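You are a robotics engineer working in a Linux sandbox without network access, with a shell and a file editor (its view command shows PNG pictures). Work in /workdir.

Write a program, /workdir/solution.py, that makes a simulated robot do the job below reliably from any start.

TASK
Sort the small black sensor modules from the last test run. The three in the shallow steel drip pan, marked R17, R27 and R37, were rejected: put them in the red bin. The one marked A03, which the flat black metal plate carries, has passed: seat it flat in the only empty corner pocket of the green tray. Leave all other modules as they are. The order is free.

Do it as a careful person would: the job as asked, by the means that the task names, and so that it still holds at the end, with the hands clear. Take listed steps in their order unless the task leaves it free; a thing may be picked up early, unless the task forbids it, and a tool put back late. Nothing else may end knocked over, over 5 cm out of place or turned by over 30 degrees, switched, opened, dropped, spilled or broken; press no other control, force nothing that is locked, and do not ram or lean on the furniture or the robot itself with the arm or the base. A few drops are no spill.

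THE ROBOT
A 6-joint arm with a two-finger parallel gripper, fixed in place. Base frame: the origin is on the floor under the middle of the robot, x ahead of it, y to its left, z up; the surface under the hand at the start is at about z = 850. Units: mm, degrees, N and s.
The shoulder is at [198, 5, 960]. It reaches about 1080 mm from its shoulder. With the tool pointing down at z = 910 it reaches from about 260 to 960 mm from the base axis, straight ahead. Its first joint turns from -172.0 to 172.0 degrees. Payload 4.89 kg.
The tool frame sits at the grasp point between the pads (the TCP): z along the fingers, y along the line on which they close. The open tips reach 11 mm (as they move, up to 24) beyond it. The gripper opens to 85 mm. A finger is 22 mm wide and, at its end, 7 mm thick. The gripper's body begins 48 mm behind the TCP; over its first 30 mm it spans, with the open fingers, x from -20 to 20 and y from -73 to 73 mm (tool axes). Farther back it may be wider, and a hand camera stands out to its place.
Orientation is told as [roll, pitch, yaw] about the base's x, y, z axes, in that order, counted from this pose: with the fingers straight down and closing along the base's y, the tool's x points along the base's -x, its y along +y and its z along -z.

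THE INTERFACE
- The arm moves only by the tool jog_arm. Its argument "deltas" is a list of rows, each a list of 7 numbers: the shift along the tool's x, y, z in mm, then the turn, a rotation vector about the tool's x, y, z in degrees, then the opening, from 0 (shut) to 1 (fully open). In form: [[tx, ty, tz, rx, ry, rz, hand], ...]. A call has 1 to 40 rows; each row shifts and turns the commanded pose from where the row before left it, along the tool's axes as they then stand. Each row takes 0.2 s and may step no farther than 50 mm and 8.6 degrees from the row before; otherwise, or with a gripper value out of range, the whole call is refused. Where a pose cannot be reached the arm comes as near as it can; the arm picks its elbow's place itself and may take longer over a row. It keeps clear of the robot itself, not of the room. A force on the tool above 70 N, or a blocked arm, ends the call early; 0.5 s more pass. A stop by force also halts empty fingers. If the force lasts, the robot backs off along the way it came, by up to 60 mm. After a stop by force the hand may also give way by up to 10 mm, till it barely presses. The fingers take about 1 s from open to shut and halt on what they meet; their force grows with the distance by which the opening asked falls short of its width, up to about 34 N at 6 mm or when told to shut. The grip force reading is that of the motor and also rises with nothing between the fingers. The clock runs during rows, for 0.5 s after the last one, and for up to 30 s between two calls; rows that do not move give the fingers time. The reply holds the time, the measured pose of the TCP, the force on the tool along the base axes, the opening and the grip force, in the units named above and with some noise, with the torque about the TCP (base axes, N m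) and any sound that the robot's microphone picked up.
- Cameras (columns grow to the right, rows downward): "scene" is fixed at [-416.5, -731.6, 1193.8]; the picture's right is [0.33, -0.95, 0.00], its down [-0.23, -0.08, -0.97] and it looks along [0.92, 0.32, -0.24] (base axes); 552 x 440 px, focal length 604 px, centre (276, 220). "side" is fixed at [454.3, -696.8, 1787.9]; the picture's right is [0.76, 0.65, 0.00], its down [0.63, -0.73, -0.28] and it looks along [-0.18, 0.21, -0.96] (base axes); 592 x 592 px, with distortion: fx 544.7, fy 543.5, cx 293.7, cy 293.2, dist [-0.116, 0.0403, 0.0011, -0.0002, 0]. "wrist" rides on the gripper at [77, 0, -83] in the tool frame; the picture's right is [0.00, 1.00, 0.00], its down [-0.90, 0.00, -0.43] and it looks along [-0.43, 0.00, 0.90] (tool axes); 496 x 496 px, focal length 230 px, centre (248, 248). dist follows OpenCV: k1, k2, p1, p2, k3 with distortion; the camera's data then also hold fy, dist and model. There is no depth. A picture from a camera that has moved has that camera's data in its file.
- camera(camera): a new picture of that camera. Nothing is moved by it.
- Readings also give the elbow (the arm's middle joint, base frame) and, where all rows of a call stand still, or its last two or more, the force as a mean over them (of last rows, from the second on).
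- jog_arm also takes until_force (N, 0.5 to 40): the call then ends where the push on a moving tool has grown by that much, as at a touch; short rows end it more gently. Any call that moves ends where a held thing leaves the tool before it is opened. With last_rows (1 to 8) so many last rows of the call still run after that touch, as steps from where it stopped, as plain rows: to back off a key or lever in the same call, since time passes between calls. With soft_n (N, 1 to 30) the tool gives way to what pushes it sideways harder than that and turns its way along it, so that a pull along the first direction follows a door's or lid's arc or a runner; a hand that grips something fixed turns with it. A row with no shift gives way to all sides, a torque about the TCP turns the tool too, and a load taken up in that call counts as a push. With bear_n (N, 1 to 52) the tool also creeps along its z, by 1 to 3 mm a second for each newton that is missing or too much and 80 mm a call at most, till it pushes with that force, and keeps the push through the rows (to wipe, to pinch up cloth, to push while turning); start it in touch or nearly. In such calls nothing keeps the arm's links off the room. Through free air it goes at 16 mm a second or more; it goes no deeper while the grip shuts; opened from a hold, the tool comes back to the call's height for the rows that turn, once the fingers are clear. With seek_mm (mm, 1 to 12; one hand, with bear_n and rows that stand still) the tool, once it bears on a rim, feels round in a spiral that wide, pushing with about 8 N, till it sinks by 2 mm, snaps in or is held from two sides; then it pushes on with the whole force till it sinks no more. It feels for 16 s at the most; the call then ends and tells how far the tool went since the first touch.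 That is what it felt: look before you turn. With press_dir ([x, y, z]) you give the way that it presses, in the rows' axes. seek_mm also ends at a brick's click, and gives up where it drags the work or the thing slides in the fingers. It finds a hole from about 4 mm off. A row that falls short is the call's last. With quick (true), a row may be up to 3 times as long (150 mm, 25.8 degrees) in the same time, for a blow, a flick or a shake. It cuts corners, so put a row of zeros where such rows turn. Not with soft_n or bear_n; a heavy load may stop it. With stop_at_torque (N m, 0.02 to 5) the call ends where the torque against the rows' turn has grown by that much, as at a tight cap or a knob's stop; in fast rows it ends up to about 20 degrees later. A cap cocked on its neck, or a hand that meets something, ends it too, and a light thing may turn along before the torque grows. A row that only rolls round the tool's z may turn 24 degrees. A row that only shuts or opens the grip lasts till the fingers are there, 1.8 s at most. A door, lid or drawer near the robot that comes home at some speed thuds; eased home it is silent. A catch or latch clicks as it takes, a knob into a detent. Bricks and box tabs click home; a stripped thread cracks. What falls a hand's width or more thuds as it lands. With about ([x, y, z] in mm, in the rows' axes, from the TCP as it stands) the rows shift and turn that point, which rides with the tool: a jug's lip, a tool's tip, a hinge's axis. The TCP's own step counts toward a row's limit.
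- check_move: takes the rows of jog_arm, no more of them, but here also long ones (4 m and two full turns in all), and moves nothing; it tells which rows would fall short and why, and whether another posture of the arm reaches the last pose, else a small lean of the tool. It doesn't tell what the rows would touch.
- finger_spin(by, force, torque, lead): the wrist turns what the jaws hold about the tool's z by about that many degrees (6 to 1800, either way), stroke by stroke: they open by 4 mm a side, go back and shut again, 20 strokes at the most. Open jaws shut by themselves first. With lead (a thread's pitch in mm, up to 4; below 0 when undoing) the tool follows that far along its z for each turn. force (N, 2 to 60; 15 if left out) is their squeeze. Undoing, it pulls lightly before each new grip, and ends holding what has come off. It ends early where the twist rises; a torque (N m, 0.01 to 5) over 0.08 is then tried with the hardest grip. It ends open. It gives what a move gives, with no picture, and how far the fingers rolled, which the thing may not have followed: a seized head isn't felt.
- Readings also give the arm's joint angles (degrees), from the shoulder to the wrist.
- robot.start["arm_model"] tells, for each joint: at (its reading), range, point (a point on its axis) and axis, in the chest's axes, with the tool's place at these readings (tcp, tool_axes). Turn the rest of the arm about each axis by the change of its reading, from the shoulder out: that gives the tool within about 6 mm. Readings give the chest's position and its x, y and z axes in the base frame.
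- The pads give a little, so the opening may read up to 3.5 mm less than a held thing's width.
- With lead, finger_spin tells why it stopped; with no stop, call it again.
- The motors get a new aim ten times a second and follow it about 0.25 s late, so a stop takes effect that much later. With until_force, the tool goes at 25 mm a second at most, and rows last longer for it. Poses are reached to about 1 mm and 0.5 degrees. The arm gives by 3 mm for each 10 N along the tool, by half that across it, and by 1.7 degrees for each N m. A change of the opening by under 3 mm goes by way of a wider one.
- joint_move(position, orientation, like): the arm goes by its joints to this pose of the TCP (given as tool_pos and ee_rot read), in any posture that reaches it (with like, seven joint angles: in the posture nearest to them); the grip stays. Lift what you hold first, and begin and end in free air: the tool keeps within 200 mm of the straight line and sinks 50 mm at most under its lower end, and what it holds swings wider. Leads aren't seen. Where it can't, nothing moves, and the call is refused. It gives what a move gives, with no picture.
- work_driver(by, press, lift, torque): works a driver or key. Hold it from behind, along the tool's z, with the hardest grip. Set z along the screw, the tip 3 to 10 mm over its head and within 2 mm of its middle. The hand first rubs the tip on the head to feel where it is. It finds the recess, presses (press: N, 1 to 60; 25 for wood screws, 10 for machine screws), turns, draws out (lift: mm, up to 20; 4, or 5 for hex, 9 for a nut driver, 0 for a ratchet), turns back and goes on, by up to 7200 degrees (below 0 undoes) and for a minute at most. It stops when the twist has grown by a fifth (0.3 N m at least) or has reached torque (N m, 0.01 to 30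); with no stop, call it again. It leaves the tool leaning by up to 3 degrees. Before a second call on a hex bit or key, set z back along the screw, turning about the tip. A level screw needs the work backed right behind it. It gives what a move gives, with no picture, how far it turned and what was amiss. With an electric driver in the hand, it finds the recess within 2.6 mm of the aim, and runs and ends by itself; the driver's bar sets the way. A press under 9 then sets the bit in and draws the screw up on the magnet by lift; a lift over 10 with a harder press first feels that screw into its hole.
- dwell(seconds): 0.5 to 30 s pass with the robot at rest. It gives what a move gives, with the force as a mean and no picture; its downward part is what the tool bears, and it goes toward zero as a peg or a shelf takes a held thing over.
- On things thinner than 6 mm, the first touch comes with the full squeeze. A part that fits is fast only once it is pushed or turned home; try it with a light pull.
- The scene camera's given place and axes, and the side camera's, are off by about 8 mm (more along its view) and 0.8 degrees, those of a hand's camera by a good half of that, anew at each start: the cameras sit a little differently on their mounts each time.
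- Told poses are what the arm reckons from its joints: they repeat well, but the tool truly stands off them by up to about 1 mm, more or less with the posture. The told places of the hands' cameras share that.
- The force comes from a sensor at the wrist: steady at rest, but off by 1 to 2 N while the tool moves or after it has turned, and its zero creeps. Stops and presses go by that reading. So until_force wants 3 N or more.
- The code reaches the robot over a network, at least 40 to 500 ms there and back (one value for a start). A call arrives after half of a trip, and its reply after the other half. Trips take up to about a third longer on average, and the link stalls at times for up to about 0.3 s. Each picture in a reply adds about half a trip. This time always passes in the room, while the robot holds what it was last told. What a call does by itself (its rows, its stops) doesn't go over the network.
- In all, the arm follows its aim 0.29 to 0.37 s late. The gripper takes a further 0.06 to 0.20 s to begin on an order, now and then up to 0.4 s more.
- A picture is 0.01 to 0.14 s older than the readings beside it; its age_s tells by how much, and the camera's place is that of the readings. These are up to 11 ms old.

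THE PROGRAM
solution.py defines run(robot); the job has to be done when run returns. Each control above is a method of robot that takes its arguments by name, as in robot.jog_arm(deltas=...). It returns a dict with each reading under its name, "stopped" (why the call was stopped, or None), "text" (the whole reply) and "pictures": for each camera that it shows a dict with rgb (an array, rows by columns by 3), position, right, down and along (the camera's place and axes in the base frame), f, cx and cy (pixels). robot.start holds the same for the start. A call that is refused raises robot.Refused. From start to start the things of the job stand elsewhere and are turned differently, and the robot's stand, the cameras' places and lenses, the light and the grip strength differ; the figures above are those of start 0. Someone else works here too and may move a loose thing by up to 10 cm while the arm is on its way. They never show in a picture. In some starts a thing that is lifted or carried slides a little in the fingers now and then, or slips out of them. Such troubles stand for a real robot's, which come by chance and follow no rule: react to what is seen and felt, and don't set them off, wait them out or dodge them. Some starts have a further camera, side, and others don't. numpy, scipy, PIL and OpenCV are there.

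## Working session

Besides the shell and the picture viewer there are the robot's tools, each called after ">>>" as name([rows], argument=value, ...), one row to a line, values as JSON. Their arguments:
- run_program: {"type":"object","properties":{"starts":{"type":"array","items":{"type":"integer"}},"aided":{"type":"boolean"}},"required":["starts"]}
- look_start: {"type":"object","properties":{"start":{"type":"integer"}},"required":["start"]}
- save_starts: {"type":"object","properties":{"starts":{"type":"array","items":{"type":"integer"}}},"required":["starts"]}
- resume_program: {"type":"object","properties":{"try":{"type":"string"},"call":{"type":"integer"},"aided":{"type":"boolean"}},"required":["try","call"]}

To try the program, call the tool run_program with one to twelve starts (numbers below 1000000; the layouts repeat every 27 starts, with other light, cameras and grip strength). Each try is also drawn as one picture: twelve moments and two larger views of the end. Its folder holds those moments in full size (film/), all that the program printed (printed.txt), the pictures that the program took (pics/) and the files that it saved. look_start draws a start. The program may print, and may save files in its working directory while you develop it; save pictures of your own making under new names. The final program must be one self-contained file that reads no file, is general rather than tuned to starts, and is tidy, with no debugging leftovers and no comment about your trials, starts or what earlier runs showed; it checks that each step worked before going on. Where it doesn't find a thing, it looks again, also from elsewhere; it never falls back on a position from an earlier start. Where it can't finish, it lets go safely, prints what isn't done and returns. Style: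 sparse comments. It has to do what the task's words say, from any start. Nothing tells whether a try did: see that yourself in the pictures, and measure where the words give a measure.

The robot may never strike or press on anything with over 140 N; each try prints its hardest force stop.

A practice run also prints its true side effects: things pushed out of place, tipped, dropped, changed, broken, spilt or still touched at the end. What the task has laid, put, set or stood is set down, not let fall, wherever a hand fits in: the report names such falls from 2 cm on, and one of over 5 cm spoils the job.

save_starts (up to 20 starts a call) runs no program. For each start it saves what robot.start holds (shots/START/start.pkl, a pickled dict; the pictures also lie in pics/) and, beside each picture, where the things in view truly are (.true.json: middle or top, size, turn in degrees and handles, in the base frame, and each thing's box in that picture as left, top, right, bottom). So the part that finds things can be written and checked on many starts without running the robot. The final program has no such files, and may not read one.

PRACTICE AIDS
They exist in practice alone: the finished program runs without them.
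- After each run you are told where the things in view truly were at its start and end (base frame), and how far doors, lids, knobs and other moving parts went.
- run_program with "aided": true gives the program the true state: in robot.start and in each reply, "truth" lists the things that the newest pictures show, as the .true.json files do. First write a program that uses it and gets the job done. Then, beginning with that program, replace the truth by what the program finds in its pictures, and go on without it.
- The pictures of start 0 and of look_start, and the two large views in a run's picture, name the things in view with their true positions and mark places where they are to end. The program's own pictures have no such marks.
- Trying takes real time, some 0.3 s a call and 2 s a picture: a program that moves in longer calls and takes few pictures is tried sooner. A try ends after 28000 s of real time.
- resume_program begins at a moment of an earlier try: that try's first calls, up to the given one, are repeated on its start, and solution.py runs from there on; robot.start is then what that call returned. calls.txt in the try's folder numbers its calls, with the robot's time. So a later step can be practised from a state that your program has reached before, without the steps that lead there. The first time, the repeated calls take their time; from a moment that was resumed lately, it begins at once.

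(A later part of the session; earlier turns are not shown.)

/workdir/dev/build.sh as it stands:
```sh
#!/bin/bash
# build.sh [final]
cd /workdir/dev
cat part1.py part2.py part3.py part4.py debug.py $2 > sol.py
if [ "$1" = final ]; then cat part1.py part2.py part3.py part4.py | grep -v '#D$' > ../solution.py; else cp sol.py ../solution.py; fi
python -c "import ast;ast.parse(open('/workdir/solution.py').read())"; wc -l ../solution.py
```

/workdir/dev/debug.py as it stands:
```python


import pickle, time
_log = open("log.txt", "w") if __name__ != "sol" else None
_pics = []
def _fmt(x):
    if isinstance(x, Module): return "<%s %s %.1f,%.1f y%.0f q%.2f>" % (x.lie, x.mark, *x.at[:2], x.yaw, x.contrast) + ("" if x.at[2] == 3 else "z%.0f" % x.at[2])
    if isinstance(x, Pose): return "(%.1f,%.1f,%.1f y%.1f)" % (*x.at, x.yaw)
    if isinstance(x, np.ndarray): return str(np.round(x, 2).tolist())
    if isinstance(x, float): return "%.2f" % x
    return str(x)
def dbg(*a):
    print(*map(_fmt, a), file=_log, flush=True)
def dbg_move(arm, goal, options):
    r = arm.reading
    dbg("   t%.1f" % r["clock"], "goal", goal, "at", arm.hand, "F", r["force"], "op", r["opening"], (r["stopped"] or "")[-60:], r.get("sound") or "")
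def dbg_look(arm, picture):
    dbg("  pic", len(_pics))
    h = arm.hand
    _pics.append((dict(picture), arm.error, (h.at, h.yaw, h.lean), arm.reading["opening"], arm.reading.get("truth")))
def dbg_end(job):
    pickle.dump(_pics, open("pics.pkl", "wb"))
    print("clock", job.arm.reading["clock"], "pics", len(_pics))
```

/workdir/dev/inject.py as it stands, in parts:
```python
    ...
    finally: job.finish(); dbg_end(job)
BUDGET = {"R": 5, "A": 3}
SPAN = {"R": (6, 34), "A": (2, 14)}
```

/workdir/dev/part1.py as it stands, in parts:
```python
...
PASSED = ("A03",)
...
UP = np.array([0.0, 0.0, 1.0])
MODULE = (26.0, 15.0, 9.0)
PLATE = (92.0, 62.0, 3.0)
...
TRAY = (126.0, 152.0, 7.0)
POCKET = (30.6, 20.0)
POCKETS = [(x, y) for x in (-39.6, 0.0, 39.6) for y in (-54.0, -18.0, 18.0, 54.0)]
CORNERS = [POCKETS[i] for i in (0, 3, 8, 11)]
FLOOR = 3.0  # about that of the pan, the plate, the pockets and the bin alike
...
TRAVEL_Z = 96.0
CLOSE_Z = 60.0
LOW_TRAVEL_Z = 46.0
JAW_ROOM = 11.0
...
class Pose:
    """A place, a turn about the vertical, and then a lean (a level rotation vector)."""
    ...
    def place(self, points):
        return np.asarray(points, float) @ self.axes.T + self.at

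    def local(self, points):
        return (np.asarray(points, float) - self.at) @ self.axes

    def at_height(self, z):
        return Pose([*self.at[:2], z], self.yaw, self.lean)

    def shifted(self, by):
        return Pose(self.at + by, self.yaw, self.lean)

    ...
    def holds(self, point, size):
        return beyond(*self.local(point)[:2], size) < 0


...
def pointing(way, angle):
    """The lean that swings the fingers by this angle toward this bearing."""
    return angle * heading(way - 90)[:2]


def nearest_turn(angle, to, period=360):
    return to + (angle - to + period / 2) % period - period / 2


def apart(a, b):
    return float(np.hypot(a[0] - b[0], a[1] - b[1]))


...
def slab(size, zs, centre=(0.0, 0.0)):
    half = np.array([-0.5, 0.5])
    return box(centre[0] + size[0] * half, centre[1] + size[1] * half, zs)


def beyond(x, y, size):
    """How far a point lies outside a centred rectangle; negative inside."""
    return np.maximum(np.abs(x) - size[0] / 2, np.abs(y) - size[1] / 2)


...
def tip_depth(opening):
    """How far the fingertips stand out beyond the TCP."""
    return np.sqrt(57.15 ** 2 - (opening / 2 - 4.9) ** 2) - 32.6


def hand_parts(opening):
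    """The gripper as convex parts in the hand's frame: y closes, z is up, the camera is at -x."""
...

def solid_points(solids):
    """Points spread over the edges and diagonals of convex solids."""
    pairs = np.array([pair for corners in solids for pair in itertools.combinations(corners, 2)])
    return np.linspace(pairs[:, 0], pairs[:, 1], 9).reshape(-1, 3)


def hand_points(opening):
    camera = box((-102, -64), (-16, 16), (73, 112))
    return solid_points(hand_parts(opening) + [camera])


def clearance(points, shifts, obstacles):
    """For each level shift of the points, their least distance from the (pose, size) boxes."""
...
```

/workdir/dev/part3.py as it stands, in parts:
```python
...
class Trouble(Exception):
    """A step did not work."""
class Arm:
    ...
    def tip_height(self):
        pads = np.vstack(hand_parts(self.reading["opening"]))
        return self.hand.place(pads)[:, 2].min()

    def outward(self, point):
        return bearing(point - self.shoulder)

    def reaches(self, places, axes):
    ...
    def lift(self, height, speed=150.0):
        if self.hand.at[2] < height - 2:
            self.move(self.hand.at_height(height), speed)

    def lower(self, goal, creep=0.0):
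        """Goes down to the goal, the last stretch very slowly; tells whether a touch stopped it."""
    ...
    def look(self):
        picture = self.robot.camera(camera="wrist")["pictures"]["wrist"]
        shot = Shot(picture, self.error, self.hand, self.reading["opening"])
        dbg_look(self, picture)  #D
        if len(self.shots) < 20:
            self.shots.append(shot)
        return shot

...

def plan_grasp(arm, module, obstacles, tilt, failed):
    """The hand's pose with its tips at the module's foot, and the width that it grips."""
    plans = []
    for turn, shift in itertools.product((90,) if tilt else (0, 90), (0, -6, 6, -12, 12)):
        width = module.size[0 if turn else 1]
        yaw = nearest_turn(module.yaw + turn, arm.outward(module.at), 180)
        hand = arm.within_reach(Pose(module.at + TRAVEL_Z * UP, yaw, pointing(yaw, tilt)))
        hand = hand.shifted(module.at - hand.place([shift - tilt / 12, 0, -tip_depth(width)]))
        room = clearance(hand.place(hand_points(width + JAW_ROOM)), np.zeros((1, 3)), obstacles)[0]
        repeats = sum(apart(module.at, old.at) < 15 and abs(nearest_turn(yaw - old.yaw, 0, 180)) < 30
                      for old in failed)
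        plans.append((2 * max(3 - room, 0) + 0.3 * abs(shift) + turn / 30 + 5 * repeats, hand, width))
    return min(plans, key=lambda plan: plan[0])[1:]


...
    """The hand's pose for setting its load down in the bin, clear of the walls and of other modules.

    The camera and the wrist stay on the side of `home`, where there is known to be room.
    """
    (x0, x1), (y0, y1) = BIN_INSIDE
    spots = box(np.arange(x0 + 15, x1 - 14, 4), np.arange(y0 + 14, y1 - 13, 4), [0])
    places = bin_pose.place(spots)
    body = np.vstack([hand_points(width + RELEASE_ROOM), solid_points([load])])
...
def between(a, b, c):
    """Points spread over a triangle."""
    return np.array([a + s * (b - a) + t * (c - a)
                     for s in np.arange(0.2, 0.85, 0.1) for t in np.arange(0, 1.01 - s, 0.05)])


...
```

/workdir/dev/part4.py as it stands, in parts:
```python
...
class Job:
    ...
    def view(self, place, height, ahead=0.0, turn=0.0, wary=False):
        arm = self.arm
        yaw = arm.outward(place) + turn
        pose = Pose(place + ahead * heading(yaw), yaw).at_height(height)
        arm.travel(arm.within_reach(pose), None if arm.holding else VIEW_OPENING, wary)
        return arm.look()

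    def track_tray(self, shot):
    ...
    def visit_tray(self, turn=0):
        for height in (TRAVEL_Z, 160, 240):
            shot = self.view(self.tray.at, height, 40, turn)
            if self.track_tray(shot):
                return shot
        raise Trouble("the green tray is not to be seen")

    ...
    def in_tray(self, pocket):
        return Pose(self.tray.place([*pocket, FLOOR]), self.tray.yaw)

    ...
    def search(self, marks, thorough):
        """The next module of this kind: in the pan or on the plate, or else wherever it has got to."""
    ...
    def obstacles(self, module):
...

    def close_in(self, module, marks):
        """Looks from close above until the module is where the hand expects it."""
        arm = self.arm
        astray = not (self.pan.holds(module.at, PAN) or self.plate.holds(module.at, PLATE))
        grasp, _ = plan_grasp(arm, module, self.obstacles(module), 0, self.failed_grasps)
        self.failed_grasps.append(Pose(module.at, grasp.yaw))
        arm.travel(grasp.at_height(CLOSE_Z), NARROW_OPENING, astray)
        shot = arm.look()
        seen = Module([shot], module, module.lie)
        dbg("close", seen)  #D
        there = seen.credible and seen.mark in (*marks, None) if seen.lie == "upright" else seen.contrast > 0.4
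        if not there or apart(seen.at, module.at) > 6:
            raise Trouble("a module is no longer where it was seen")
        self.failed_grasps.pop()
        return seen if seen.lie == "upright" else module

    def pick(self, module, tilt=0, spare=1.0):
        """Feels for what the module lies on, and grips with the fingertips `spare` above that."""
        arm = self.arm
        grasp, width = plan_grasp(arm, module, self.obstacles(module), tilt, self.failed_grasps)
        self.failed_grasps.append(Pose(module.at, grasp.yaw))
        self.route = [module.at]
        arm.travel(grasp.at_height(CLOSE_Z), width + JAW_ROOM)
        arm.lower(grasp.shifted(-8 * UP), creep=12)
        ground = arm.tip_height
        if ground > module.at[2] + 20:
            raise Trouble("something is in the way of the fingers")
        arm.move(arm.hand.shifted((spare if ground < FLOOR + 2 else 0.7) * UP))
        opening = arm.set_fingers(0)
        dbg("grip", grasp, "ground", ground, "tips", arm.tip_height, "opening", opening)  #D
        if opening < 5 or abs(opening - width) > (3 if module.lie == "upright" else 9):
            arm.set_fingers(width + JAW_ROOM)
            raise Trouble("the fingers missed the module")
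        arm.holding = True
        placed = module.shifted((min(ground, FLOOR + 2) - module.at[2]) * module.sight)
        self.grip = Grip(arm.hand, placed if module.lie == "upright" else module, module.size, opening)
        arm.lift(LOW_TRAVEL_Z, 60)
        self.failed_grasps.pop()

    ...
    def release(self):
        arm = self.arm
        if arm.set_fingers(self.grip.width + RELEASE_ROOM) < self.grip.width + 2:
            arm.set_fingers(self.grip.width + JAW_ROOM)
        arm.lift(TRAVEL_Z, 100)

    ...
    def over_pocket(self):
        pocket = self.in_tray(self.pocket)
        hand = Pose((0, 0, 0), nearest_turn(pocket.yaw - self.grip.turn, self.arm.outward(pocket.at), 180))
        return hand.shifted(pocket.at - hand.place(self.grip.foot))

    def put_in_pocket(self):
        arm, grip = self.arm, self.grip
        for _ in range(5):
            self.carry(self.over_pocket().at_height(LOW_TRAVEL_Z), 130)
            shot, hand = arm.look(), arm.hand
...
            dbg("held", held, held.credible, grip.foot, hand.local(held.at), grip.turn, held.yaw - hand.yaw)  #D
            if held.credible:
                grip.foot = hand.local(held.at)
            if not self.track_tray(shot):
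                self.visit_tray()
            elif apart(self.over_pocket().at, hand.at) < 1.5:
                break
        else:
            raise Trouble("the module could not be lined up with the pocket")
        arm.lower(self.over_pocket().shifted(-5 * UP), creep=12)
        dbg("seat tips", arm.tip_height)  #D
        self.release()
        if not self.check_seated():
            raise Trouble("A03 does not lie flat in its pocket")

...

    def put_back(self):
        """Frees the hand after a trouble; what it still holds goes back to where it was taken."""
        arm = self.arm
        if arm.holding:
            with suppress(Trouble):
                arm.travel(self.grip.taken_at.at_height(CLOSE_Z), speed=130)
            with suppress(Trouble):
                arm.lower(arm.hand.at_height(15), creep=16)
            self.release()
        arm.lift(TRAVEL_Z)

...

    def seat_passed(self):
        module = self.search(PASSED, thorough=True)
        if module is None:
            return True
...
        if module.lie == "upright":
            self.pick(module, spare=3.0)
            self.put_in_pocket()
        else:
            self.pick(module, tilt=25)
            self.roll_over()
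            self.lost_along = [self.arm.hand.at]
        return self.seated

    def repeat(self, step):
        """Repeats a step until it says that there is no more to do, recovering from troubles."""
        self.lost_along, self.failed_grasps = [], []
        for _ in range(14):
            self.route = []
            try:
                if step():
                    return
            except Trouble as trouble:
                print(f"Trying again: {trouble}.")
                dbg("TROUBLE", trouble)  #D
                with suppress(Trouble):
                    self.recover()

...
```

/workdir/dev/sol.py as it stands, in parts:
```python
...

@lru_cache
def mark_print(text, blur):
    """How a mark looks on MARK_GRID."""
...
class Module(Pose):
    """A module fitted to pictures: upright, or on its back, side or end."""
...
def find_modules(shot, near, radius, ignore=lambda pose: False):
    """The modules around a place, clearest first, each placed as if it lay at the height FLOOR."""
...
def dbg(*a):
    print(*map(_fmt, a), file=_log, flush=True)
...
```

View /tmp/m.png

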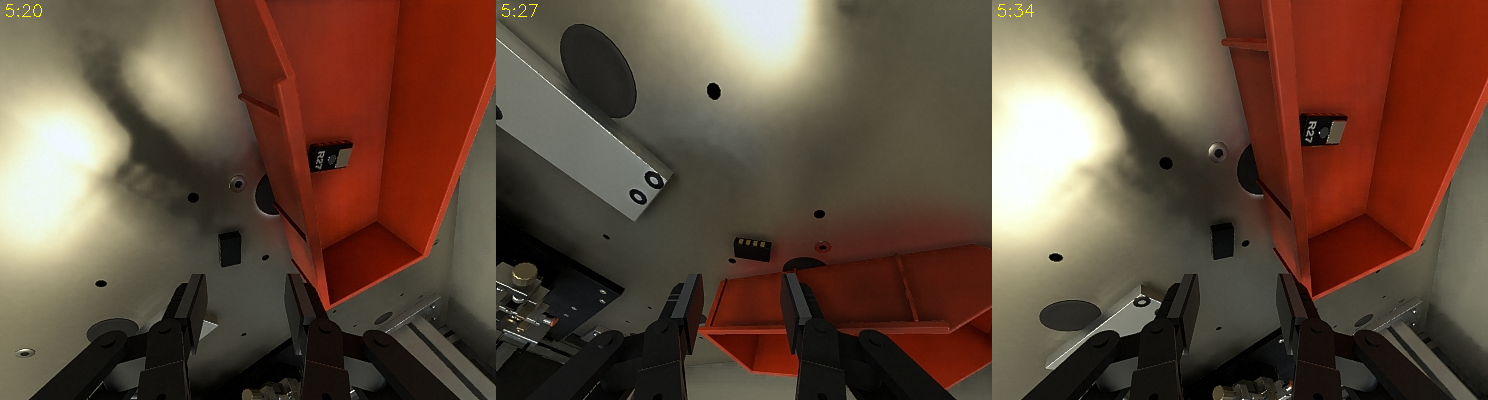

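```bash
cd /workdir/dev; python - <<'E'
s=open('part3.py').read()
a=s.index('def plan_grasp'); b=s.index('def plan_release')
s=s[:a]+'''def plan_grasp(arm, module, obstacles, failed, to_roll=False):
    """The hand's pose with both its tips at the module's foot, and the width that it grips."""
    plans = []
    turns, tilts = ((90,), (25,)) if to_roll else ((0, 90), range(0, 41, 5))
    for turn, tilt, shift in itertools.product(turns, tilts, (0, -6, 6, -12, 12)):
        width = module.size[0 if turn else 1]
        yaw = nearest_turn(module.yaw + turn, arm.outward(module.at), 180)
        hand = Pose((0, 0, 0), yaw, pointing(yaw, tilt))
        hand = hand.shifted(module.at - hand.place([shift - tilt / 5, 0, -tip_depth(width)]))
        hand = hand.shifted((module.at[2] - lowest_point(hand, width)) * UP)
        if not arm.reaches(hand.at_height(TRAVEL_Z).at, hand.axes):
            continue
        room = clearance(hand.place(hand_points(width + JAW_ROOM)), np.zeros((1, 3)), obstacles)[0]
        repeats = sum(apart(module.at, old.at) < 15 and abs(nearest_turn(yaw - old.yaw, 0, 180)) < 30
                      for old in failed)
        cost = 2 * max(3 - room, 0) + 0.3 * abs(shift) + 0.4 * tilt + turn / 30 + 5 * repeats
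        plans.append((cost, hand, width))
    if not plans:
        raise Trouble("a module is out of reach")
    return min(plans, key=lambda plan: plan[0])[1:]


'''+s[b:]
s=s.replace('''        pads = np.vstack(hand_parts(self.reading["opening"]))
        return self.hand.place(pads)[:, 2].min()
''','''        return lowest_point(self.hand, self.reading["opening"])
''')
open('part3.py','w').write(s)
s=open('part1.py').read()
s=s.replace('''def solid_points(''','''def lowest_point(hand, opening):
    return hand.place(np.vstack(hand_parts(opening)))[:, 2].min()


def solid_points(''').replace('''def hand_points(''','''@lru_cache
def hand_points(''')
open('part1.py','w').write(s)

s=open('part4.py').read()
s=s.replace('''        grasp, _ = plan_grasp(arm, module, self.obstacles(module), 0, self.failed_grasps)
        self.failed_grasps.append(Pose(module.at, grasp.yaw))
''','''        grasp, _ = plan_grasp(arm, module, self.obstacles(module), self.failed_grasps)
        self.failed_grasps.append(Pose(module.at, grasp.yaw))
''')
s=s.replace("def pick(self, module, tilt=0, spare=1.0):","def pick(self, module, spare=1.3, to_roll=False):").replace("self.obstacles(module), tilt, self.failed_grasps)","self.obstacles(module), self.failed_grasps, to_roll)")
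s=s.replace("(spare if ground < FLOOR + 2 else 0.7)","spare")
a=s.index('    def put_in_pocket'); b=s.index('    def put_back')
s=s[:a]+'''    def line_up(self):
        """Brings the module over its pocket; tells whether it still sits in the fingers as it was taken."""
        arm, grip = self.arm, self.grip
        for _ in range(5):
            self.carry(self.over_pocket().at_height(LOW_TRAVEL_Z), 130)
            shot, hand = arm.look(), arm.hand
            if not self.track_tray(shot):
                self.visit_tray()
            elif apart(self.over_pocket().at, hand.at) < 2:
                held = Module([shot], Pose(hand.place(grip.foot), hand.yaw + grip.turn), "upright")
                slide = (hand.local(held.at) - grip.foot)[0]
                dbg("held", held, held.credible, grip.foot, hand.local(held.at), grip.turn, held.yaw - hand.yaw)  #D
                grip.foot[:2] = grip.foot[0] + slide / 2, 0
                return abs(slide) < 1.8
        raise Trouble("the module could not be lined up with the pocket")

    def put_in_pocket(self):
        arm = self.arm
        arm.lower(self.over_pocket().shifted(-5 * UP), creep=12)
        sank_in = arm.hand.place(self.grip.foot)[2] < TRAY[2] - 1.2
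        dbg("seat tips", arm.tip_height, arm.hand.place(self.grip.foot)[2])  #D
        self.release()
        if not self.check_seated(-0.6 if sank_in else CLEAR_GAP):
            raise Trouble("A03 does not lie flat in its pocket")

    def check_seated(self, gap):
        """Looks from two sides: the module must keep this gap to the pocket's rim, and lie no higher than its floor."""
        views = []
        for ahead in (0, 70):
            shot = self.view(self.in_tray(self.pocket).at, CLOSE_Z, ahead)
            self.track_tray(shot)
            pocket = self.in_tray(self.pocket)
            for module in find_modules(shot, pocket.at, 10)[:1]:
                x, y, _ = pocket.local(module.place(slab(MODULE, [0]))).T
                dbg("seated?", module, pocket.local(module.at), beyond(x, y, POCKET).max())  #D
                if module.lie == "upright" and beyond(x, y, POCKET).max() < -gap:
                    views.append(np.array([module.at - pocket.at, module.sight]))
        if len(views) == 2:
            shift, swing = views[1] - views[0]
            dbg("seat rise", -shift @ swing / (swing @ swing))  #D
            self.seated = -shift @ swing / (swing @ swing) < 1.0
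        return self.seated

    def set_aside(self, tilt=0):
        """Sets the module down on bare bench for a new grip. A tilt rolls it onto another face."""
        arm, grip = self.arm, self.grip
        spots = between(self.plate.at, self.pan.at, self.tray.at)
        spot = spots[self.clutter(spots).argmin()]
        yaw = arm.outward(spot)
        hand = Pose((0, 0, 0), yaw, pointing(yaw, -tilt))
        hand = hand.shifted(spot - hand.place(grip.corners.mean(axis=0)))
        self.carry(hand.at_height(LOW_TRAVEL_Z), 130)
        arm.lower(hand.shifted(-2 * UP), creep=16)
        self.release()
        self.lost_along.insert(0, spot)

'''+s[b:]
a=s.index('    def seat_passed'); b=s.index('    def repeat')
s=s[:a]+'''    def seat_passed(self):
        module = self.search(PASSED, thorough=True)
        if module is None or apart(module.at, self.in_tray(self.pocket).at) < 2 and self.check_seated(CLEAR_GAP):
            return True
        module = self.close_in(module, PASSED)
        if module.lie != "upright":
            self.pick(module, to_roll=True)
            self.set_aside(tilt=55)
        elif not self.lies_level(module):
            self.pick(module)
            self.set_aside()
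        else:
            self.pick(module, spare=3.5)
            if self.line_up():
                self.put_in_pocket()
            else:
                self.set_aside()
        return self.seated

'''+s[b:]
s=s.replace('''    def close_in(''','''    def lies_level(self, module):
        """Whether the module is clear of the tray's pockets and of the plate's edge."""
        corners = module.place(slab(MODULE, [0]))
        on_plate = sum(self.plate.holds(corner, PLATE) for corner in corners)
        return on_plate in (0, 4) and not any(self.tray.holds(corner, TRAY) for corner in corners)

    def close_in(''')
open('part4.py','w').write(s)
s=open('part1.py').read()
s=s.replace('''CORNERS = ''','''CLEAR_GAP = 1.3  # between a pocket's rim and a module that cannot be resting on it
CORNERS = ''')
open('part1.py','w').write(s)
s=open('inject.py').read()
s=s.replace('BUDGET = {"R": 5, "A": 3}','BUDGET = {"R": 0, "A": 5}\nLOW_TRAVEL_Z = 46.0')
open('inject2.py','w').write(s+'''
_carry = Job.carry
def carry(self, goal, speed):
    if self.arm.robot.budget["A"] > 3 and speed == 130 and not goal.lean.any():
        goal = goal.at_height(100); self.arm.robot.left = 100; self.arm.lift(100); self.arm.robot.left = 4
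    _carry(self, goal, speed)
Job.carry = carry
Job.bin_next_reject = lambda self: True
SPAN["A"] = (6, 16)
''')
E
grep -h '^held' ../runs/01[12]_*/log.txt | cut -c50-130; ./build.sh dev inject2.py
```

```text
-0.55, 0.14, -26.9] [-0.49, -0.14, -26.9] 360.30 359.31
0.49, -0.19, -27.36] [0.83, -0.55, -27.37] 360.26 359.06
-0.12, 0.14, -27.49] [0.35, 0.49, -27.48] 359.87 360.00
0.88, -0.02, -27.27] [0.61, 0.06, -27.27] 359.99 360.05
0.16, 0.11, -27.3] [-1.09, -0.47, -27.29] 359.94 361.20
 [-1.09, -0.47, -27.29] [-0.87, -1.07, -27.29] 359.94 358.30
0.93, 0.49, -27.25] [-0.41, -0.94, -27.25] 360.06 359.70
-0.41, -0.94, -27.25] [-0.16, -0.79, -27.25] 360.06 357.95
1.01, 0.45, -27.33] [0.79, 0.34, -27.33] 359.73 358.35
-0.14, -0.12, -27.23] [-0.23, -0.35, -27.23] 359.78 358.93
-0.0, 0.13, -27.09] [-0.03, 0.27, -27.09] 359.74 357.74
-0.03, 0.08, -27.08] [-0.3, 0.22, -27.08] 360.11 358.05
-0.25, 0.37, -27.19] [0.29, -0.24, -27.19] 360.03 360.02
0.3, 0.83, -26.63] [0.63, -0.68, -26.63] 359.80 359.22
 [-0.37, 0.63, -27.11] [-0.2, -0.42, -27.11] 359.85 361.92
1369 ../solution.py
```

>>> run_program(starts=[0,4,6,8], aided=true)

```text
start 0: the program crashed; ended at 446 s after 204 calls; force stops 0; side effects: nest part right is still touched; picture: runs/015_start0/film.png
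truly, at the start (base frame, mm): rejected sensor module middle [332.0, -445.0, 858.0], turned -135.0 degrees; red reject bin middle [584.0, -619.0, 875.0], turned 47.0 degrees; rejected sensor module middle [311.0, -481.0, 858.0], turned -135.0 degrees; rejected sensor module middle [269.0, -495.0, 858.0], turned -135.0 degrees; sensor module middle [149.0, -601.0, 857.0], turned -135.0 degrees; green tray front left pocket top [235.0, -738.0, 853.0], turned -135.0 degrees; steel drip pan middle [304.0, -474.0, 854.0], turned -135.0 degrees; black shim plate middle [149.0, -601.0, 851.0], turned -135.0 degrees; hex key middle [311.0, -679.0, 852.0], turned -115.0 degrees; foam swab middle [382.0, -697.0, 854.0], turned -120.0 degrees; sensor module middle [291.0, -795.0, 857.0], turned -135.0 degrees; green module tray middle [225.0, -805.0, 854.0], turned -135.0 degrees; sensor module middle [159.0, -815.0, 857.0], turned -135.0 degrees; sensor module middle [266.0, -820.0, 857.0], turned -135.0 degrees
truly, at the end (base frame, mm): rejected sensor module middle [332.0, -445.0, 858.0], turned -135.0 degrees; red reject bin middle [584.0, -619.0, 875.0], turned 47.0 degrees; rejected sensor module middle [311.0, -481.0, 858.0], turned -135.0 degrees; rejected sensor module middle [269.0, -495.0, 858.0], turned -135.0 degrees; sensor module middle [234.0, -846.0, 919.0], turned -79.0 degrees; green tray front left pocket top [235.0, -738.0, 853.0], turned -135.0 degrees; sensor module middle [240.0, -846.0, 857.0], turned -135.0 degrees; sensor module middle [215.0, -871.0, 857.0], turned -135.0 degrees; sensor module middle [266.0, -820.0, 857.0], turned -135.0 degrees; green module tray middle [225.0, -805.0, 854.0], turned -135.0 degrees; antistatic dust brush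 middle [276.0, -891.0, 854.0], turned -123.0 degrees; sensor module middle [291.0, -795.0, 857.0], turned -135.0 degrees; sensor module middle [159.0, -815.0, 857.0], turned -135.0 degrees; sensor module middle [168.0, -918.0, 857.0], turned -135.0 degrees; sensor module middle [139.0, -890.0, 857.0], turned -135.0 degrees; sensor module middle [111.0, -862.0, 857.0], turned -135.0 degrees
truly, parts that move: left station flow knob turns from 0 (shut) to 270 (open) degrees: 0 at the start, 0 to 0 on the way, 0 at the end; top drawer slides from 0 (shut) to 380 (open) mm: 0 at the start, 0 to 0 on the way, 0 at the end
Trying again: a module is no longer where it was seen.
Trying again: a move ended early (None).
Trying again: a move ended early (None).
Trying again: a move ended early (None).
Trying again: a move ended early (None).
Trying again: a module is no longer where it was seen.
Trying again: the module could not be lined up with the pocket.
Traceback (most recent call last):
  File "solution.py", line 1250, in repeat
    if step():
       ~~~~^^
  File "solution.py", line 1238, in seat_passed
    if self.line_up():
       ~~~~~~~~~~~~^^
  File "solution.py", line 1163, in line_up
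    raise Trouble("the module could not be lined up with the pocket")
<run_path>.Trouble: the module could not be lined up with the pocket

During handling of the above exception, another exception occurred:

Traceback (most recent call last):
  File "solution.py", line 1355, in run
    try: job.sort()
         ~~~~~~~~^^
  File "solution.py", line 1275, in sort
    self.repeat(self.seat_passed)
    ~~~~~~~~~~~^^^^^^^^^^^^^^^^^^
  File "solution.py", line 1256, in repeat
    self.recover()
    ~~~~~~~~~~~~^^
  File "solution.py", line 1264, in recover
    self.put_back()
    ~~~~~~~~~~~~~^^
  File "solution.py", line 1210, in put_back
    arm.travel(self.grip.taken_at.at_height(CLOSE_Z), speed=130)
    ~~~~~~~~~~^^^^^^^^^^^^^^^^^^^^^^^^^^^^^^^^^^^^^^^^^^^^^^^^^^
TypeError: Arm.travel() got an unexpected keyword argument 'speed'

During handling of the above exception, another exception occurred:

Traceback (most recent call last):
  File "solution.py", line 1357, in run
    finally: job.finish(); dbg_end(job)
             ~~~~~~~~~~^^
  File "solution.py", line 1279, in finish
    self.put_back()
    ~~~~~~~~~~~~~^^
  File "solution.py", line 1210, in put_back
    arm.travel(self.grip.taken_at.at_height(CLOSE_Z), speed=130)
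    ~~~~~~~~~~^^^^^^^^^^^^^^^^^^^^^^^^^^^^^^^^^^^^^^^^^^^^^^^^^^
TypeError: Arm.travel() got an unexpected keyword argument 'speed'

start 4: the program ran to its end; ended at 315 s after 146 calls; force stops 0; side effects: nest part right was dropped, not set down; sensor module was let fall 5 cm into its place; picture: runs/015_start4/film.png
truly, at the start (base frame, mm): rejected sensor module middle [297.0, -410.0, 858.0], turned -135.0 degrees; red reject bin middle [525.0, -625.0, 875.0], turned -122.0 degrees; rejected sensor module middle [276.0, -445.0, 858.0], turned -135.0 degrees; rejected sensor module middle [233.0, -460.0, 858.0], turned -135.0 degrees; sensor module middle [113.0, -566.0, 857.0], turned -135.0 degrees; green tray front left pocket top [200.0, -703.0, 853.0], turned -135.0 degrees; black shim plate middle [113.0, -566.0, 851.0], turned -135.0 degrees; sensor module middle [123.0, -779.0, 857.0], turned -135.0 degrees; sensor module middle [76.0, -827.0, 857.0], turned -135.0 degrees; sensor module middle [51.0, -852.0, 857.0], turned -135.0 degrees; green module tray middle [190.0, -769.0, 854.0], turned -135.0 degrees; hex key middle [276.0, -643.0, 852.0], turned -115.0 degrees; sensor module middle [25.0, -878.0, 857.0], turned -135.0 degrees; sensor module middle [104.0, -855.0, 857.0], turned -135.0 degrees
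truly, at the end (base frame, mm): rejected sensor module middle [297.0, -410.0, 858.0], turned -135.0 degrees; red reject bin middle [525.0, -625.0, 875.0], turned -122.0 degrees; rejected sensor module middle [276.0, -445.0, 858.0], turned -135.0 degrees; rejected sensor module middle [233.0, -460.0, 858.0], turned -135.0 degrees; sensor module middle [201.0, -704.0, 857.0], turned 45.0 degrees; green tray front left pocket top [200.0, -703.0, 853.0], turned -135.0 degrees; sensor module middle [230.0, -785.0, 857.0], turned -135.0 degrees; sensor module middle [205.0, -810.0, 857.0], turned -135.0 degrees; sensor module middle [256.0, -759.0, 857.0], turned -135.0 degrees; green module tray middle [190.0, -769.0, 854.0], turned -135.0 degrees; sensor module middle [180.0, -836.0, 857.0], turned -135.0 degrees; sensor module middle [123.0, -780.0, 857.0], turned -135.0 degrees; antistatic dust brush middle [241.0, -856.0, 854.0], turned -123.0 degrees; sensor module middle [104.0, -855.0, 857.0], turned -135.0 degrees; sensor module middle [132.0, -883.0, 857.0], turned -135.0 degrees; hex key middle [276.0, -643.0, 852.0], turned -115.0 degrees
truly, parts that move: left station flow knob turns from 0 (shut) to 270 (open) degrees: 0 at the start, 0 to 0 on the way, 0 at the end; top drawer slides from 0 (shut) to 380 (open) mm: 0 at the start, 0 to 0 on the way, 0 at the end
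Trying again: a module is no longer where it was seen.
Not done: only 0 of the rejected modules are known to be in the red bin.
clock 314.6 pics 43

start 6: the program ran to its end; ended at 273 s after 129 calls; force stops 0; side effects: nest part right was dropped, not set down; sensor module was let fall 5 cm into its place; picture: runs/015_start6/film.png
truly, at the start (base frame, mm): rejected sensor module middle [332.0, -445.0, 858.0], turned -135.0 degrees; red reject bin middle [709.0, -479.0, 875.0], turned 7.0 degrees; rejected sensor module middle [311.0, -481.0, 858.0], turned -135.0 degrees; rejected sensor module middle [269.0, -495.0, 858.0], turned -135.0 degrees; sensor module middle [149.0, -601.0, 857.0], turned -135.0 degrees; green tray front left pocket top [235.0, -738.0, 853.0], turned -135.0 degrees; black shim plate middle [149.0, -601.0, 851.0], turned -135.0 degrees; sensor module middle [159.0, -815.0, 857.0], turned -135.0 degrees; sensor module middle [111.0, -862.0, 857.0], turned -135.0 degrees; sensor module middle [86.0, -888.0, 857.0], turned -135.0 degrees; steel drip pan middle [304.0, -474.0, 854.0], turned -135.0 degrees; hex key middle [311.0, -679.0, 852.0], turned -115.0 degrees; green module tray middle [225.0, -805.0, 854.0], turned -135.0 degrees; sensor module middle [60.0, -913.0, 857.0], turned -135.0 degrees
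truly, at the end (base frame, mm): rejected sensor module middle [332.0, -445.0, 858.0], turned -135.0 degrees; red reject bin middle [709.0, -479.0, 875.0], turned 7.0 degrees; rejected sensor module middle [311.0, -481.0, 858.0], turned -135.0 degrees; rejected sensor module middle [269.0, -495.0, 858.0], turned -135.0 degrees; sensor module middle [234.0, -739.0, 857.0], turned -135.0 degrees; green tray front left pocket top [234.0, -739.0, 853.0], turned -135.0 degrees; sensor module middle [266.0, -820.0, 857.0], turned -135.0 degrees; sensor module middle [240.0, -846.0, 857.0], turned -135.0 degrees; sensor module middle [291.0, -795.0, 857.0], turned -135.0 degrees; green module tray middle [225.0, -805.0, 854.0], turned -135.0 degrees; sensor module middle [215.0, -872.0, 857.0], turned -135.0 degrees; sensor module middle [159.0, -816.0, 857.0], turned -135.0 degrees; antistatic dust brush middle [276.0, -891.0, 854.0], turned -123.0 degrees; sensor module middle [168.0, -918.0, 857.0], turned -135.0 degrees; sensor module middle [139.0, -890.0, 857.0], turned -135.0 degrees; hex key middle [312.0, -678.0, 852.0], turned -115.0 degrees
truly, parts that move: left station flow knob turns from 0 (shut) to 270 (open) degrees: 0 at the start, 0 to 0 on the way, 0 at the end; top drawer slides from 0 (shut) to 380 (open) mm: 0 at the start, 0 to 0 on the way, 0 at the end
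Trying again: a move ended early (None).
Trying again: a move ended early (None).
Trying again: a move ended early (None).
Not done: only 0 of the rejected modules are known to be in the red bin.
clock 273.2 pics 32

start 8: the program ran to its end; ended at 257 s after 108 calls; force stops 0; side effects: none; picture: runs/015_start8/film.png
truly, at the start (base frame, mm): rejected sensor module middle [368.0, -481.0, 858.0], turned -135.0 degrees; red reject bin middle [718.0, -551.0, 875.0], turned -99.0 degrees; rejected sensor module middle [347.0, -516.0, 858.0], turned -135.0 degrees; rejected sensor module middle [304.0, -530.0, 858.0], turned -135.0 degrees; sensor module middle [184.0, -636.0, 857.0], turned -135.0 degrees; green tray front left pocket top [270.0, -774.0, 853.0], turned -135.0 degrees; steel drip pan middle [340.0, -509.0, 854.0], turned -135.0 degrees; top drawer middle [488.0, -422.0, 706.0], slid to 0.0 (shut 0.0, open 380.0)
truly, at the end (base frame, mm): rejected sensor module middle [368.0, -481.0, 858.0], turned -135.0 degrees; red reject bin middle [718.0, -551.0, 875.0], turned -99.0 degrees; rejected sensor module middle [347.0, -516.0, 858.0], turned -135.0 degrees; rejected sensor module middle [304.0, -530.0, 858.0], turned -135.0 degrees; sensor module middle [272.0, -774.0, 857.0], turned -135.0 degrees; green tray front left pocket top [270.0, -774.0, 853.0], turned -135.0 degrees; sensor module middle [301.0, -855.0, 857.0], turned -135.0 degrees; sensor module middle [327.0, -830.0, 857.0], turned -135.0 degrees; sensor module middle [276.0, -881.0, 857.0], turned -135.0 degrees; green module tray middle [260.0, -840.0, 854.0], turned -135.0 degrees; sensor module middle [250.0, -906.0, 857.0], turned -135.0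 degrees; sensor module middle [194.0, -850.0, 857.0], turned -135.0 degrees; antistatic dust brush middle [311.0, -926.0, 854.0], turned -123.0 degrees; hex key middle [347.0, -714.0, 852.0], turned -115.0 degrees; sensor module middle [203.0, -954.0, 857.0], turned -135.0 degrees; sensor module middle [175.0, -926.0, 857.0], turned -135.0 degrees
truly, parts that move: top drawer slides from 0 (shut) to 380 (open) mm: 0 at the start, 0 to 0 on the way, 0 at the end; left station flow knob turns from 0 (shut) to 270 (open) degrees: 0 at the start, 0 to 0 on the way, 0 at the end; left station pusher slides from 0 (shut) to 24 (open) mm: 0 at the start, 0 to 0 on the way, 0 at the end
Not done: only 0 of the rejected modules are known to be in the red bin.
clock 256.3 pics 26
```

```bash
cd /workdir/dev; ls; cat build.sh; wc -l part*.py; cat part3.py
```

```text
aided1.py
aided2.py
brief.sh
build.sh
cal.py
data.py
debug.py
g2.py
g3.py
geo.py
inject.py
inject2.py
mont.py
part1.py
part2.py
part3.py
part4.py
show.py
sol.py
summ.py
t1.py
t10.py
t11.py
t12.py
t2.py
t3.py
t4.py
t5.py
t6.py
t7.py
t8.py
t9.py
#!/bin/bash
# build.sh [final]
cd /workdir/dev
cat part1.py part2.py part3.py part4.py debug.py $2 > sol.py
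if [ "$1" = final ]; then cat part1.py part2.py part3.py part4.py | grep -v '#D$' > ../solution.py; else cp sol.py ../solution.py; fi
python -c "import ast;ast.parse(open('/workdir/solution.py').read())"; wc -l ../solution.py
  486 part1.py
  136 part2.py
  224 part3.py
  451 part4.py
 1297 total


# ---------------------------------------------------------------- the arm

class Trouble(Exception):
    """A step did not work."""


class Arm:
    TOOL = np.diag([-1.0, 1.0, -1.0])  # the tool's axes in the hand's frame
    SLIP = "left the tool"
    WRIST_HEIGHT, WRIST_LINK, SIDE_STEP, STRETCH = 242.0, 100.0, 134.0, 806.0

    def __init__(self, robot):
        self.robot = robot
        self.reading = robot.start
        self.opening = FULL_OPENING
        self.holding = False
        self.error = np.zeros(7)
        self.shots = []
        first_joint = np.dot(robot.start["arm_model"]["point"][0], robot.start["chest axes"])
        self.shoulder = robot.start["chest position"] + first_joint - BENCH_Z * UP

    @property
    def hand(self):
        at = np.array(self.reading["tool_pos"]) - (BENCH_Z + self.error[6]) * UP
        axes = Rotation.from_euler("xyz", self.reading["ee_rot"], degrees=True)
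        lean = Rotation.align_vectors([axes.apply(UP)], [UP])[0]
        yaw = bearing((lean.inv() * axes).apply(heading(0)))
        return Pose(at, nearest_turn(yaw, self.outward(at)), lean.as_rotvec(degrees=True)[:2])

    @property
    def tip_height(self):
        return lowest_point(self.hand, self.reading["opening"])

    def outward(self, point):
        return bearing(point - self.shoulder)

    def reaches(self, places, axes):
        wrist = places + self.WRIST_HEIGHT * axes[:, 2] - self.shoulder
        x, y = wrist[..., 0], wrist[..., 1]
        turn = np.arctan2(y, x) - np.arcsin(np.minimum(self.SIDE_STEP / np.hypot(x, y), 1))
        left = np.stack([-np.sin(turn), np.cos(turn), 0 * turn], axis=-1)
        link = np.cross(left, axes[:, 2])
        link *= self.WRIST_LINK / np.linalg.norm(link, axis=-1, keepdims=True)
        return np.linalg.norm(wrist - self.SIDE_STEP * left - link, axis=-1) < self.STRETCH

    def within_reach(self, pose):
        """The pose, with the fingers pointing as much farther out as it takes to get there."""
        for angle in range(0, 41, 5):
            leaning = Pose(pose.at, pose.yaw, pose.lean + pointing(self.outward(pose.at), angle))
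            if self.reaches(leaning.at, leaning.axes):
                return leaning
        raise Trouble("a place is out of reach")

    def jog(self, poses, **options):
        grip = float(self.opening / FULL_OPENING)
        rows = []
        for before, after in zip(poses, poses[1:]):
            axes = before.axes @ self.TOOL
            turn = Rotation.from_matrix(axes.T @ after.axes @ self.TOOL).as_rotvec(degrees=True)
            rows.append([*((after.at - before.at) @ axes).tolist(), *turn.tolist(), grip])
        for first in range(0, len(rows), 40):
            try:
                self.reading = self.robot.jog_arm(deltas=np.round(rows[first:first + 40], 4).tolist(), **options)
            except self.robot.Refused as refusal:
                raise Trouble(f"a move was refused: {refusal}") from refusal
            stopped = self.reading["stopped"]
            dbg_move(self, poses[-1], options)  #D
            if self.holding and (self.reading["opening"] < 4 or self.SLIP in (stopped or "")):
                self.holding = False
                raise Trouble("the module slipped out of the fingers")
            if stopped:
                return stopped
        return None

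    def move(self, goal, speed=230.0, opening=None, **options):
        """Goes in a straight line, easing in and out, and comes to rest."""
        if opening is not None:
            self.opening = opening
        start = self.hand
        turn = np.hypot(goal.yaw - start.yaw, np.linalg.norm(goal.lean - start.lean))
        count = int(np.ceil(np.pi / 2 * max(np.linalg.norm(goal.at - start.at) / (0.2 * speed), turn / 8, 0.1)))
        poses = [start.toward(goal, share) for share in (1 - np.cos(np.linspace(0, np.pi, count + 1))) / 2]
        stopped = self.jog(poses + [goal], **options)
        if self.SLIP in (stopped or ""):  # late word of a slip that has been noticed already
            self.move(goal, speed, **options)
        elif stopped or np.linalg.norm(self.hand.at - goal.at) > 10:
            raise Trouble(f"a move ended early ({stopped})")

    def lift(self, height, speed=150.0):
        if self.hand.at[2] < height - 2:
            self.move(self.hand.at_height(height), speed)

    def lower(self, goal, creep=0.0):
        """Goes down to the goal, the last stretch very slowly; tells whether a touch stopped it."""
        start = self.hand
        above = [start.at[2] - goal.at[2]]
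        while above[-1] > 0:
            above.append(max(above[-1] - (1.6 if creep and above[-1] < creep + 5 else 5.0), 0))
        poses = [start, *(goal.shifted(height * UP) for height in above[1:]), goal]
        return self.jog(poses, until_force=5) is not None

    def travel(self, goal, opening=None, wary=False):
        """Goes up, across, and down again; if wary, slowly enough to stop at a light touch."""
        start = self.hand
        if apart(start.at, goal.at) > 15 or abs(start.yaw - goal.yaw) > 15:
            self.lift(TRAVEL_Z)
        across = goal.at_height(max(goal.at[2], min(self.hand.at[2], TRAVEL_Z)))
        if wary:
            self.move(across, 40, opening, until_force=8)
        else:
            self.move(across, opening=opening)
        if self.hand.at[2] > goal.at[2] + 2:
            self.lower(goal)

    def set_fingers(self, opening):
        self.opening = opening
        self.holding = False
        self.jog([self.hand] * 2)
        return self.reading["opening"]

    def look(self):
        picture = self.robot.camera(camera="wrist")["pictures"]["wrist"]
        shot = Shot(picture, self.error, self.hand, self.reading["opening"])
        dbg_look(self, picture)  #D
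        if len(self.shots) < 20:
            self.shots.append(shot)
        return shot

    def calibrate_camera(self):
        error = calibrate(self.shots)
        if error is not None:
            self.error = error
            for shot in self.shots:
                shot.correct(error)
        return error is not None


# ---------------------------------------------------------------- choosing poses

def plan_grasp(arm, module, obstacles, failed, to_roll=False):
    """The hand's pose with both its tips at the module's foot, and the width that it grips."""
    plans = []
    turns, tilts = ((90,), (25,)) if to_roll else ((0, 90), range(0, 41, 5))
    for turn, tilt, shift in itertools.product(turns, tilts, (0, -6, 6, -12, 12)):
        width = module.size[0 if turn else 1]
        yaw = nearest_turn(module.yaw + turn, arm.outward(module.at), 180)
        hand = Pose((0, 0, 0), yaw, pointing(yaw, tilt))
        hand = hand.shifted(module.at - hand.place([shift - tilt / 5, 0, -tip_depth(width)]))
        hand = hand.shifted((module.at[2] - lowest_point(hand, width)) * UP)
        if not arm.reaches(hand.at_height(TRAVEL_Z).at, hand.axes):
            continue
        room = clearance(hand.place(hand_points(width + JAW_ROOM)), np.zeros((1, 3)), obstacles)[0]
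        repeats = sum(apart(module.at, old.at) < 15 and abs(nearest_turn(yaw - old.yaw, 0, 180)) < 30
                      for old in failed)
        cost = 2 * max(3 - room, 0) + 0.3 * abs(shift) + 0.4 * tilt + turn / 30 + 5 * repeats
        plans.append((cost, hand, width))
    if not plans:
        raise Trouble("a module is out of reach")
    return min(plans, key=lambda plan: plan[0])[1:]


def plan_release(arm, bin_pose, load, width, contents, home):
    """The hand's pose for setting its load down in the bin, clear of the walls and of other modules.

    The camera and the wrist stay on the side of `home`, where there is known to be room.
    """
    (x0, x1), (y0, y1) = BIN_INSIDE
    spots = box(np.arange(x0 + 15, x1 - 14, 4), np.arange(y0 + 14, y1 - 13, 4), [0])
    places = bin_pose.place(spots)
    body = np.vstack([hand_points(width + RELEASE_ROOM), solid_points([load])])
    facing, outward = bearing(bin_pose.at - home), arm.outward(bin_pose.at)
    lengthwise = nearest_turn(bin_pose.yaw, outward, 180)
    leans = [(outward, 0)] + [(way, angle) for angle in range(5, 41, 5) for way in (outward, lengthwise)]
    distance = np.linalg.norm(places - home, axis=1)
    best_cost, best = np.inf, None
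    for (way, angle), gap, turn in itertools.product(leans, (0, 4, 8, 12), range(-75, 76, 15)):
        base_cost = gap + 0.3 * angle + 0.03 * abs(turn)
        if base_cost >= best_cost:
            continue
        hand = Pose((0, 0, 0), facing + turn, pointing(way, angle))
        hand = hand.shifted(-hand.place(load.mean(axis=0)))
        hand = hand.shifted((FLOOR + gap - hand.place(body)[:, 2].min()) * UP)
        possible = arm.reaches(places + hand.at_height(TRAVEL_Z + 15).at, hand.axes)
        points = hand.place(body)
        inside = points[points[:, 2] < BIN[2] + 4] @ bin_pose.axes
        walls = np.minimum((spots + inside.min(axis=0))[:, :2] - (x0, y0),
                           (x1, y1) - (spots + inside.max(axis=0))[:, :2]).min(axis=1)
        possible &= walls > 2
        if not possible.any():
            continue
        footprint = hand.place(solid_points([load])) * (1, 1, 0)
        room = clearance(np.vstack([points, footprint]), places[possible], contents)
        cost = (base_cost + np.maximum(8 - walls[possible], 0) + 5 * np.maximum(5 - room, 0)
                + 0.03 * (distance[possible] - distance.min()))
        if cost.min() < best_cost:
            best_cost, best = cost.min(), (hand.shifted(places[possible][cost.argmin()]), gap)
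    if best is None:
        raise Trouble("the inside of the bin is out of reach")
    return best


def clutter_gauge(shots, near, radius):
    """A function that tells, from 0 to 1, how crowded the bench is around given points."""
    grid = level_grid(near, radius, 5.0, 5)
    clutter = cv2.blur(np.nan_to_num(plan_view(shots, "edges", grid), nan=1), (9, 9)) > 0.3
    clutter = cv2.GaussianBlur(clutter.astype(np.float32), (0, 0), 8)
    return lambda points: map_coordinates(clutter, (points - grid[0, 0]).T[1::-1] / 5.0, order=1, cval=1)


def between(a, b, c):
    """Points spread over a triangle."""
    return np.array([a + s * (b - a) + t * (c - a)
                     for s in np.arange(0.2, 0.85, 0.1) for t in np.arange(0, 1.01 - s, 0.05)])


def plan_detour(clutter, start, goal, side):
    """The stops, none or one, that lead the way over as bare a bench as can be, swerving toward `side`."""
    def cost(via):
        return sum(apart(end, via) * (1 + 6 * clutter(np.linspace(end, via, 30)).mean()) for end in (start, goal))

    via = min(between(start, goal, side), key=cost)
    return [via] if cost(via) < 0.9 * cost((start + goal) / 2) else []
```

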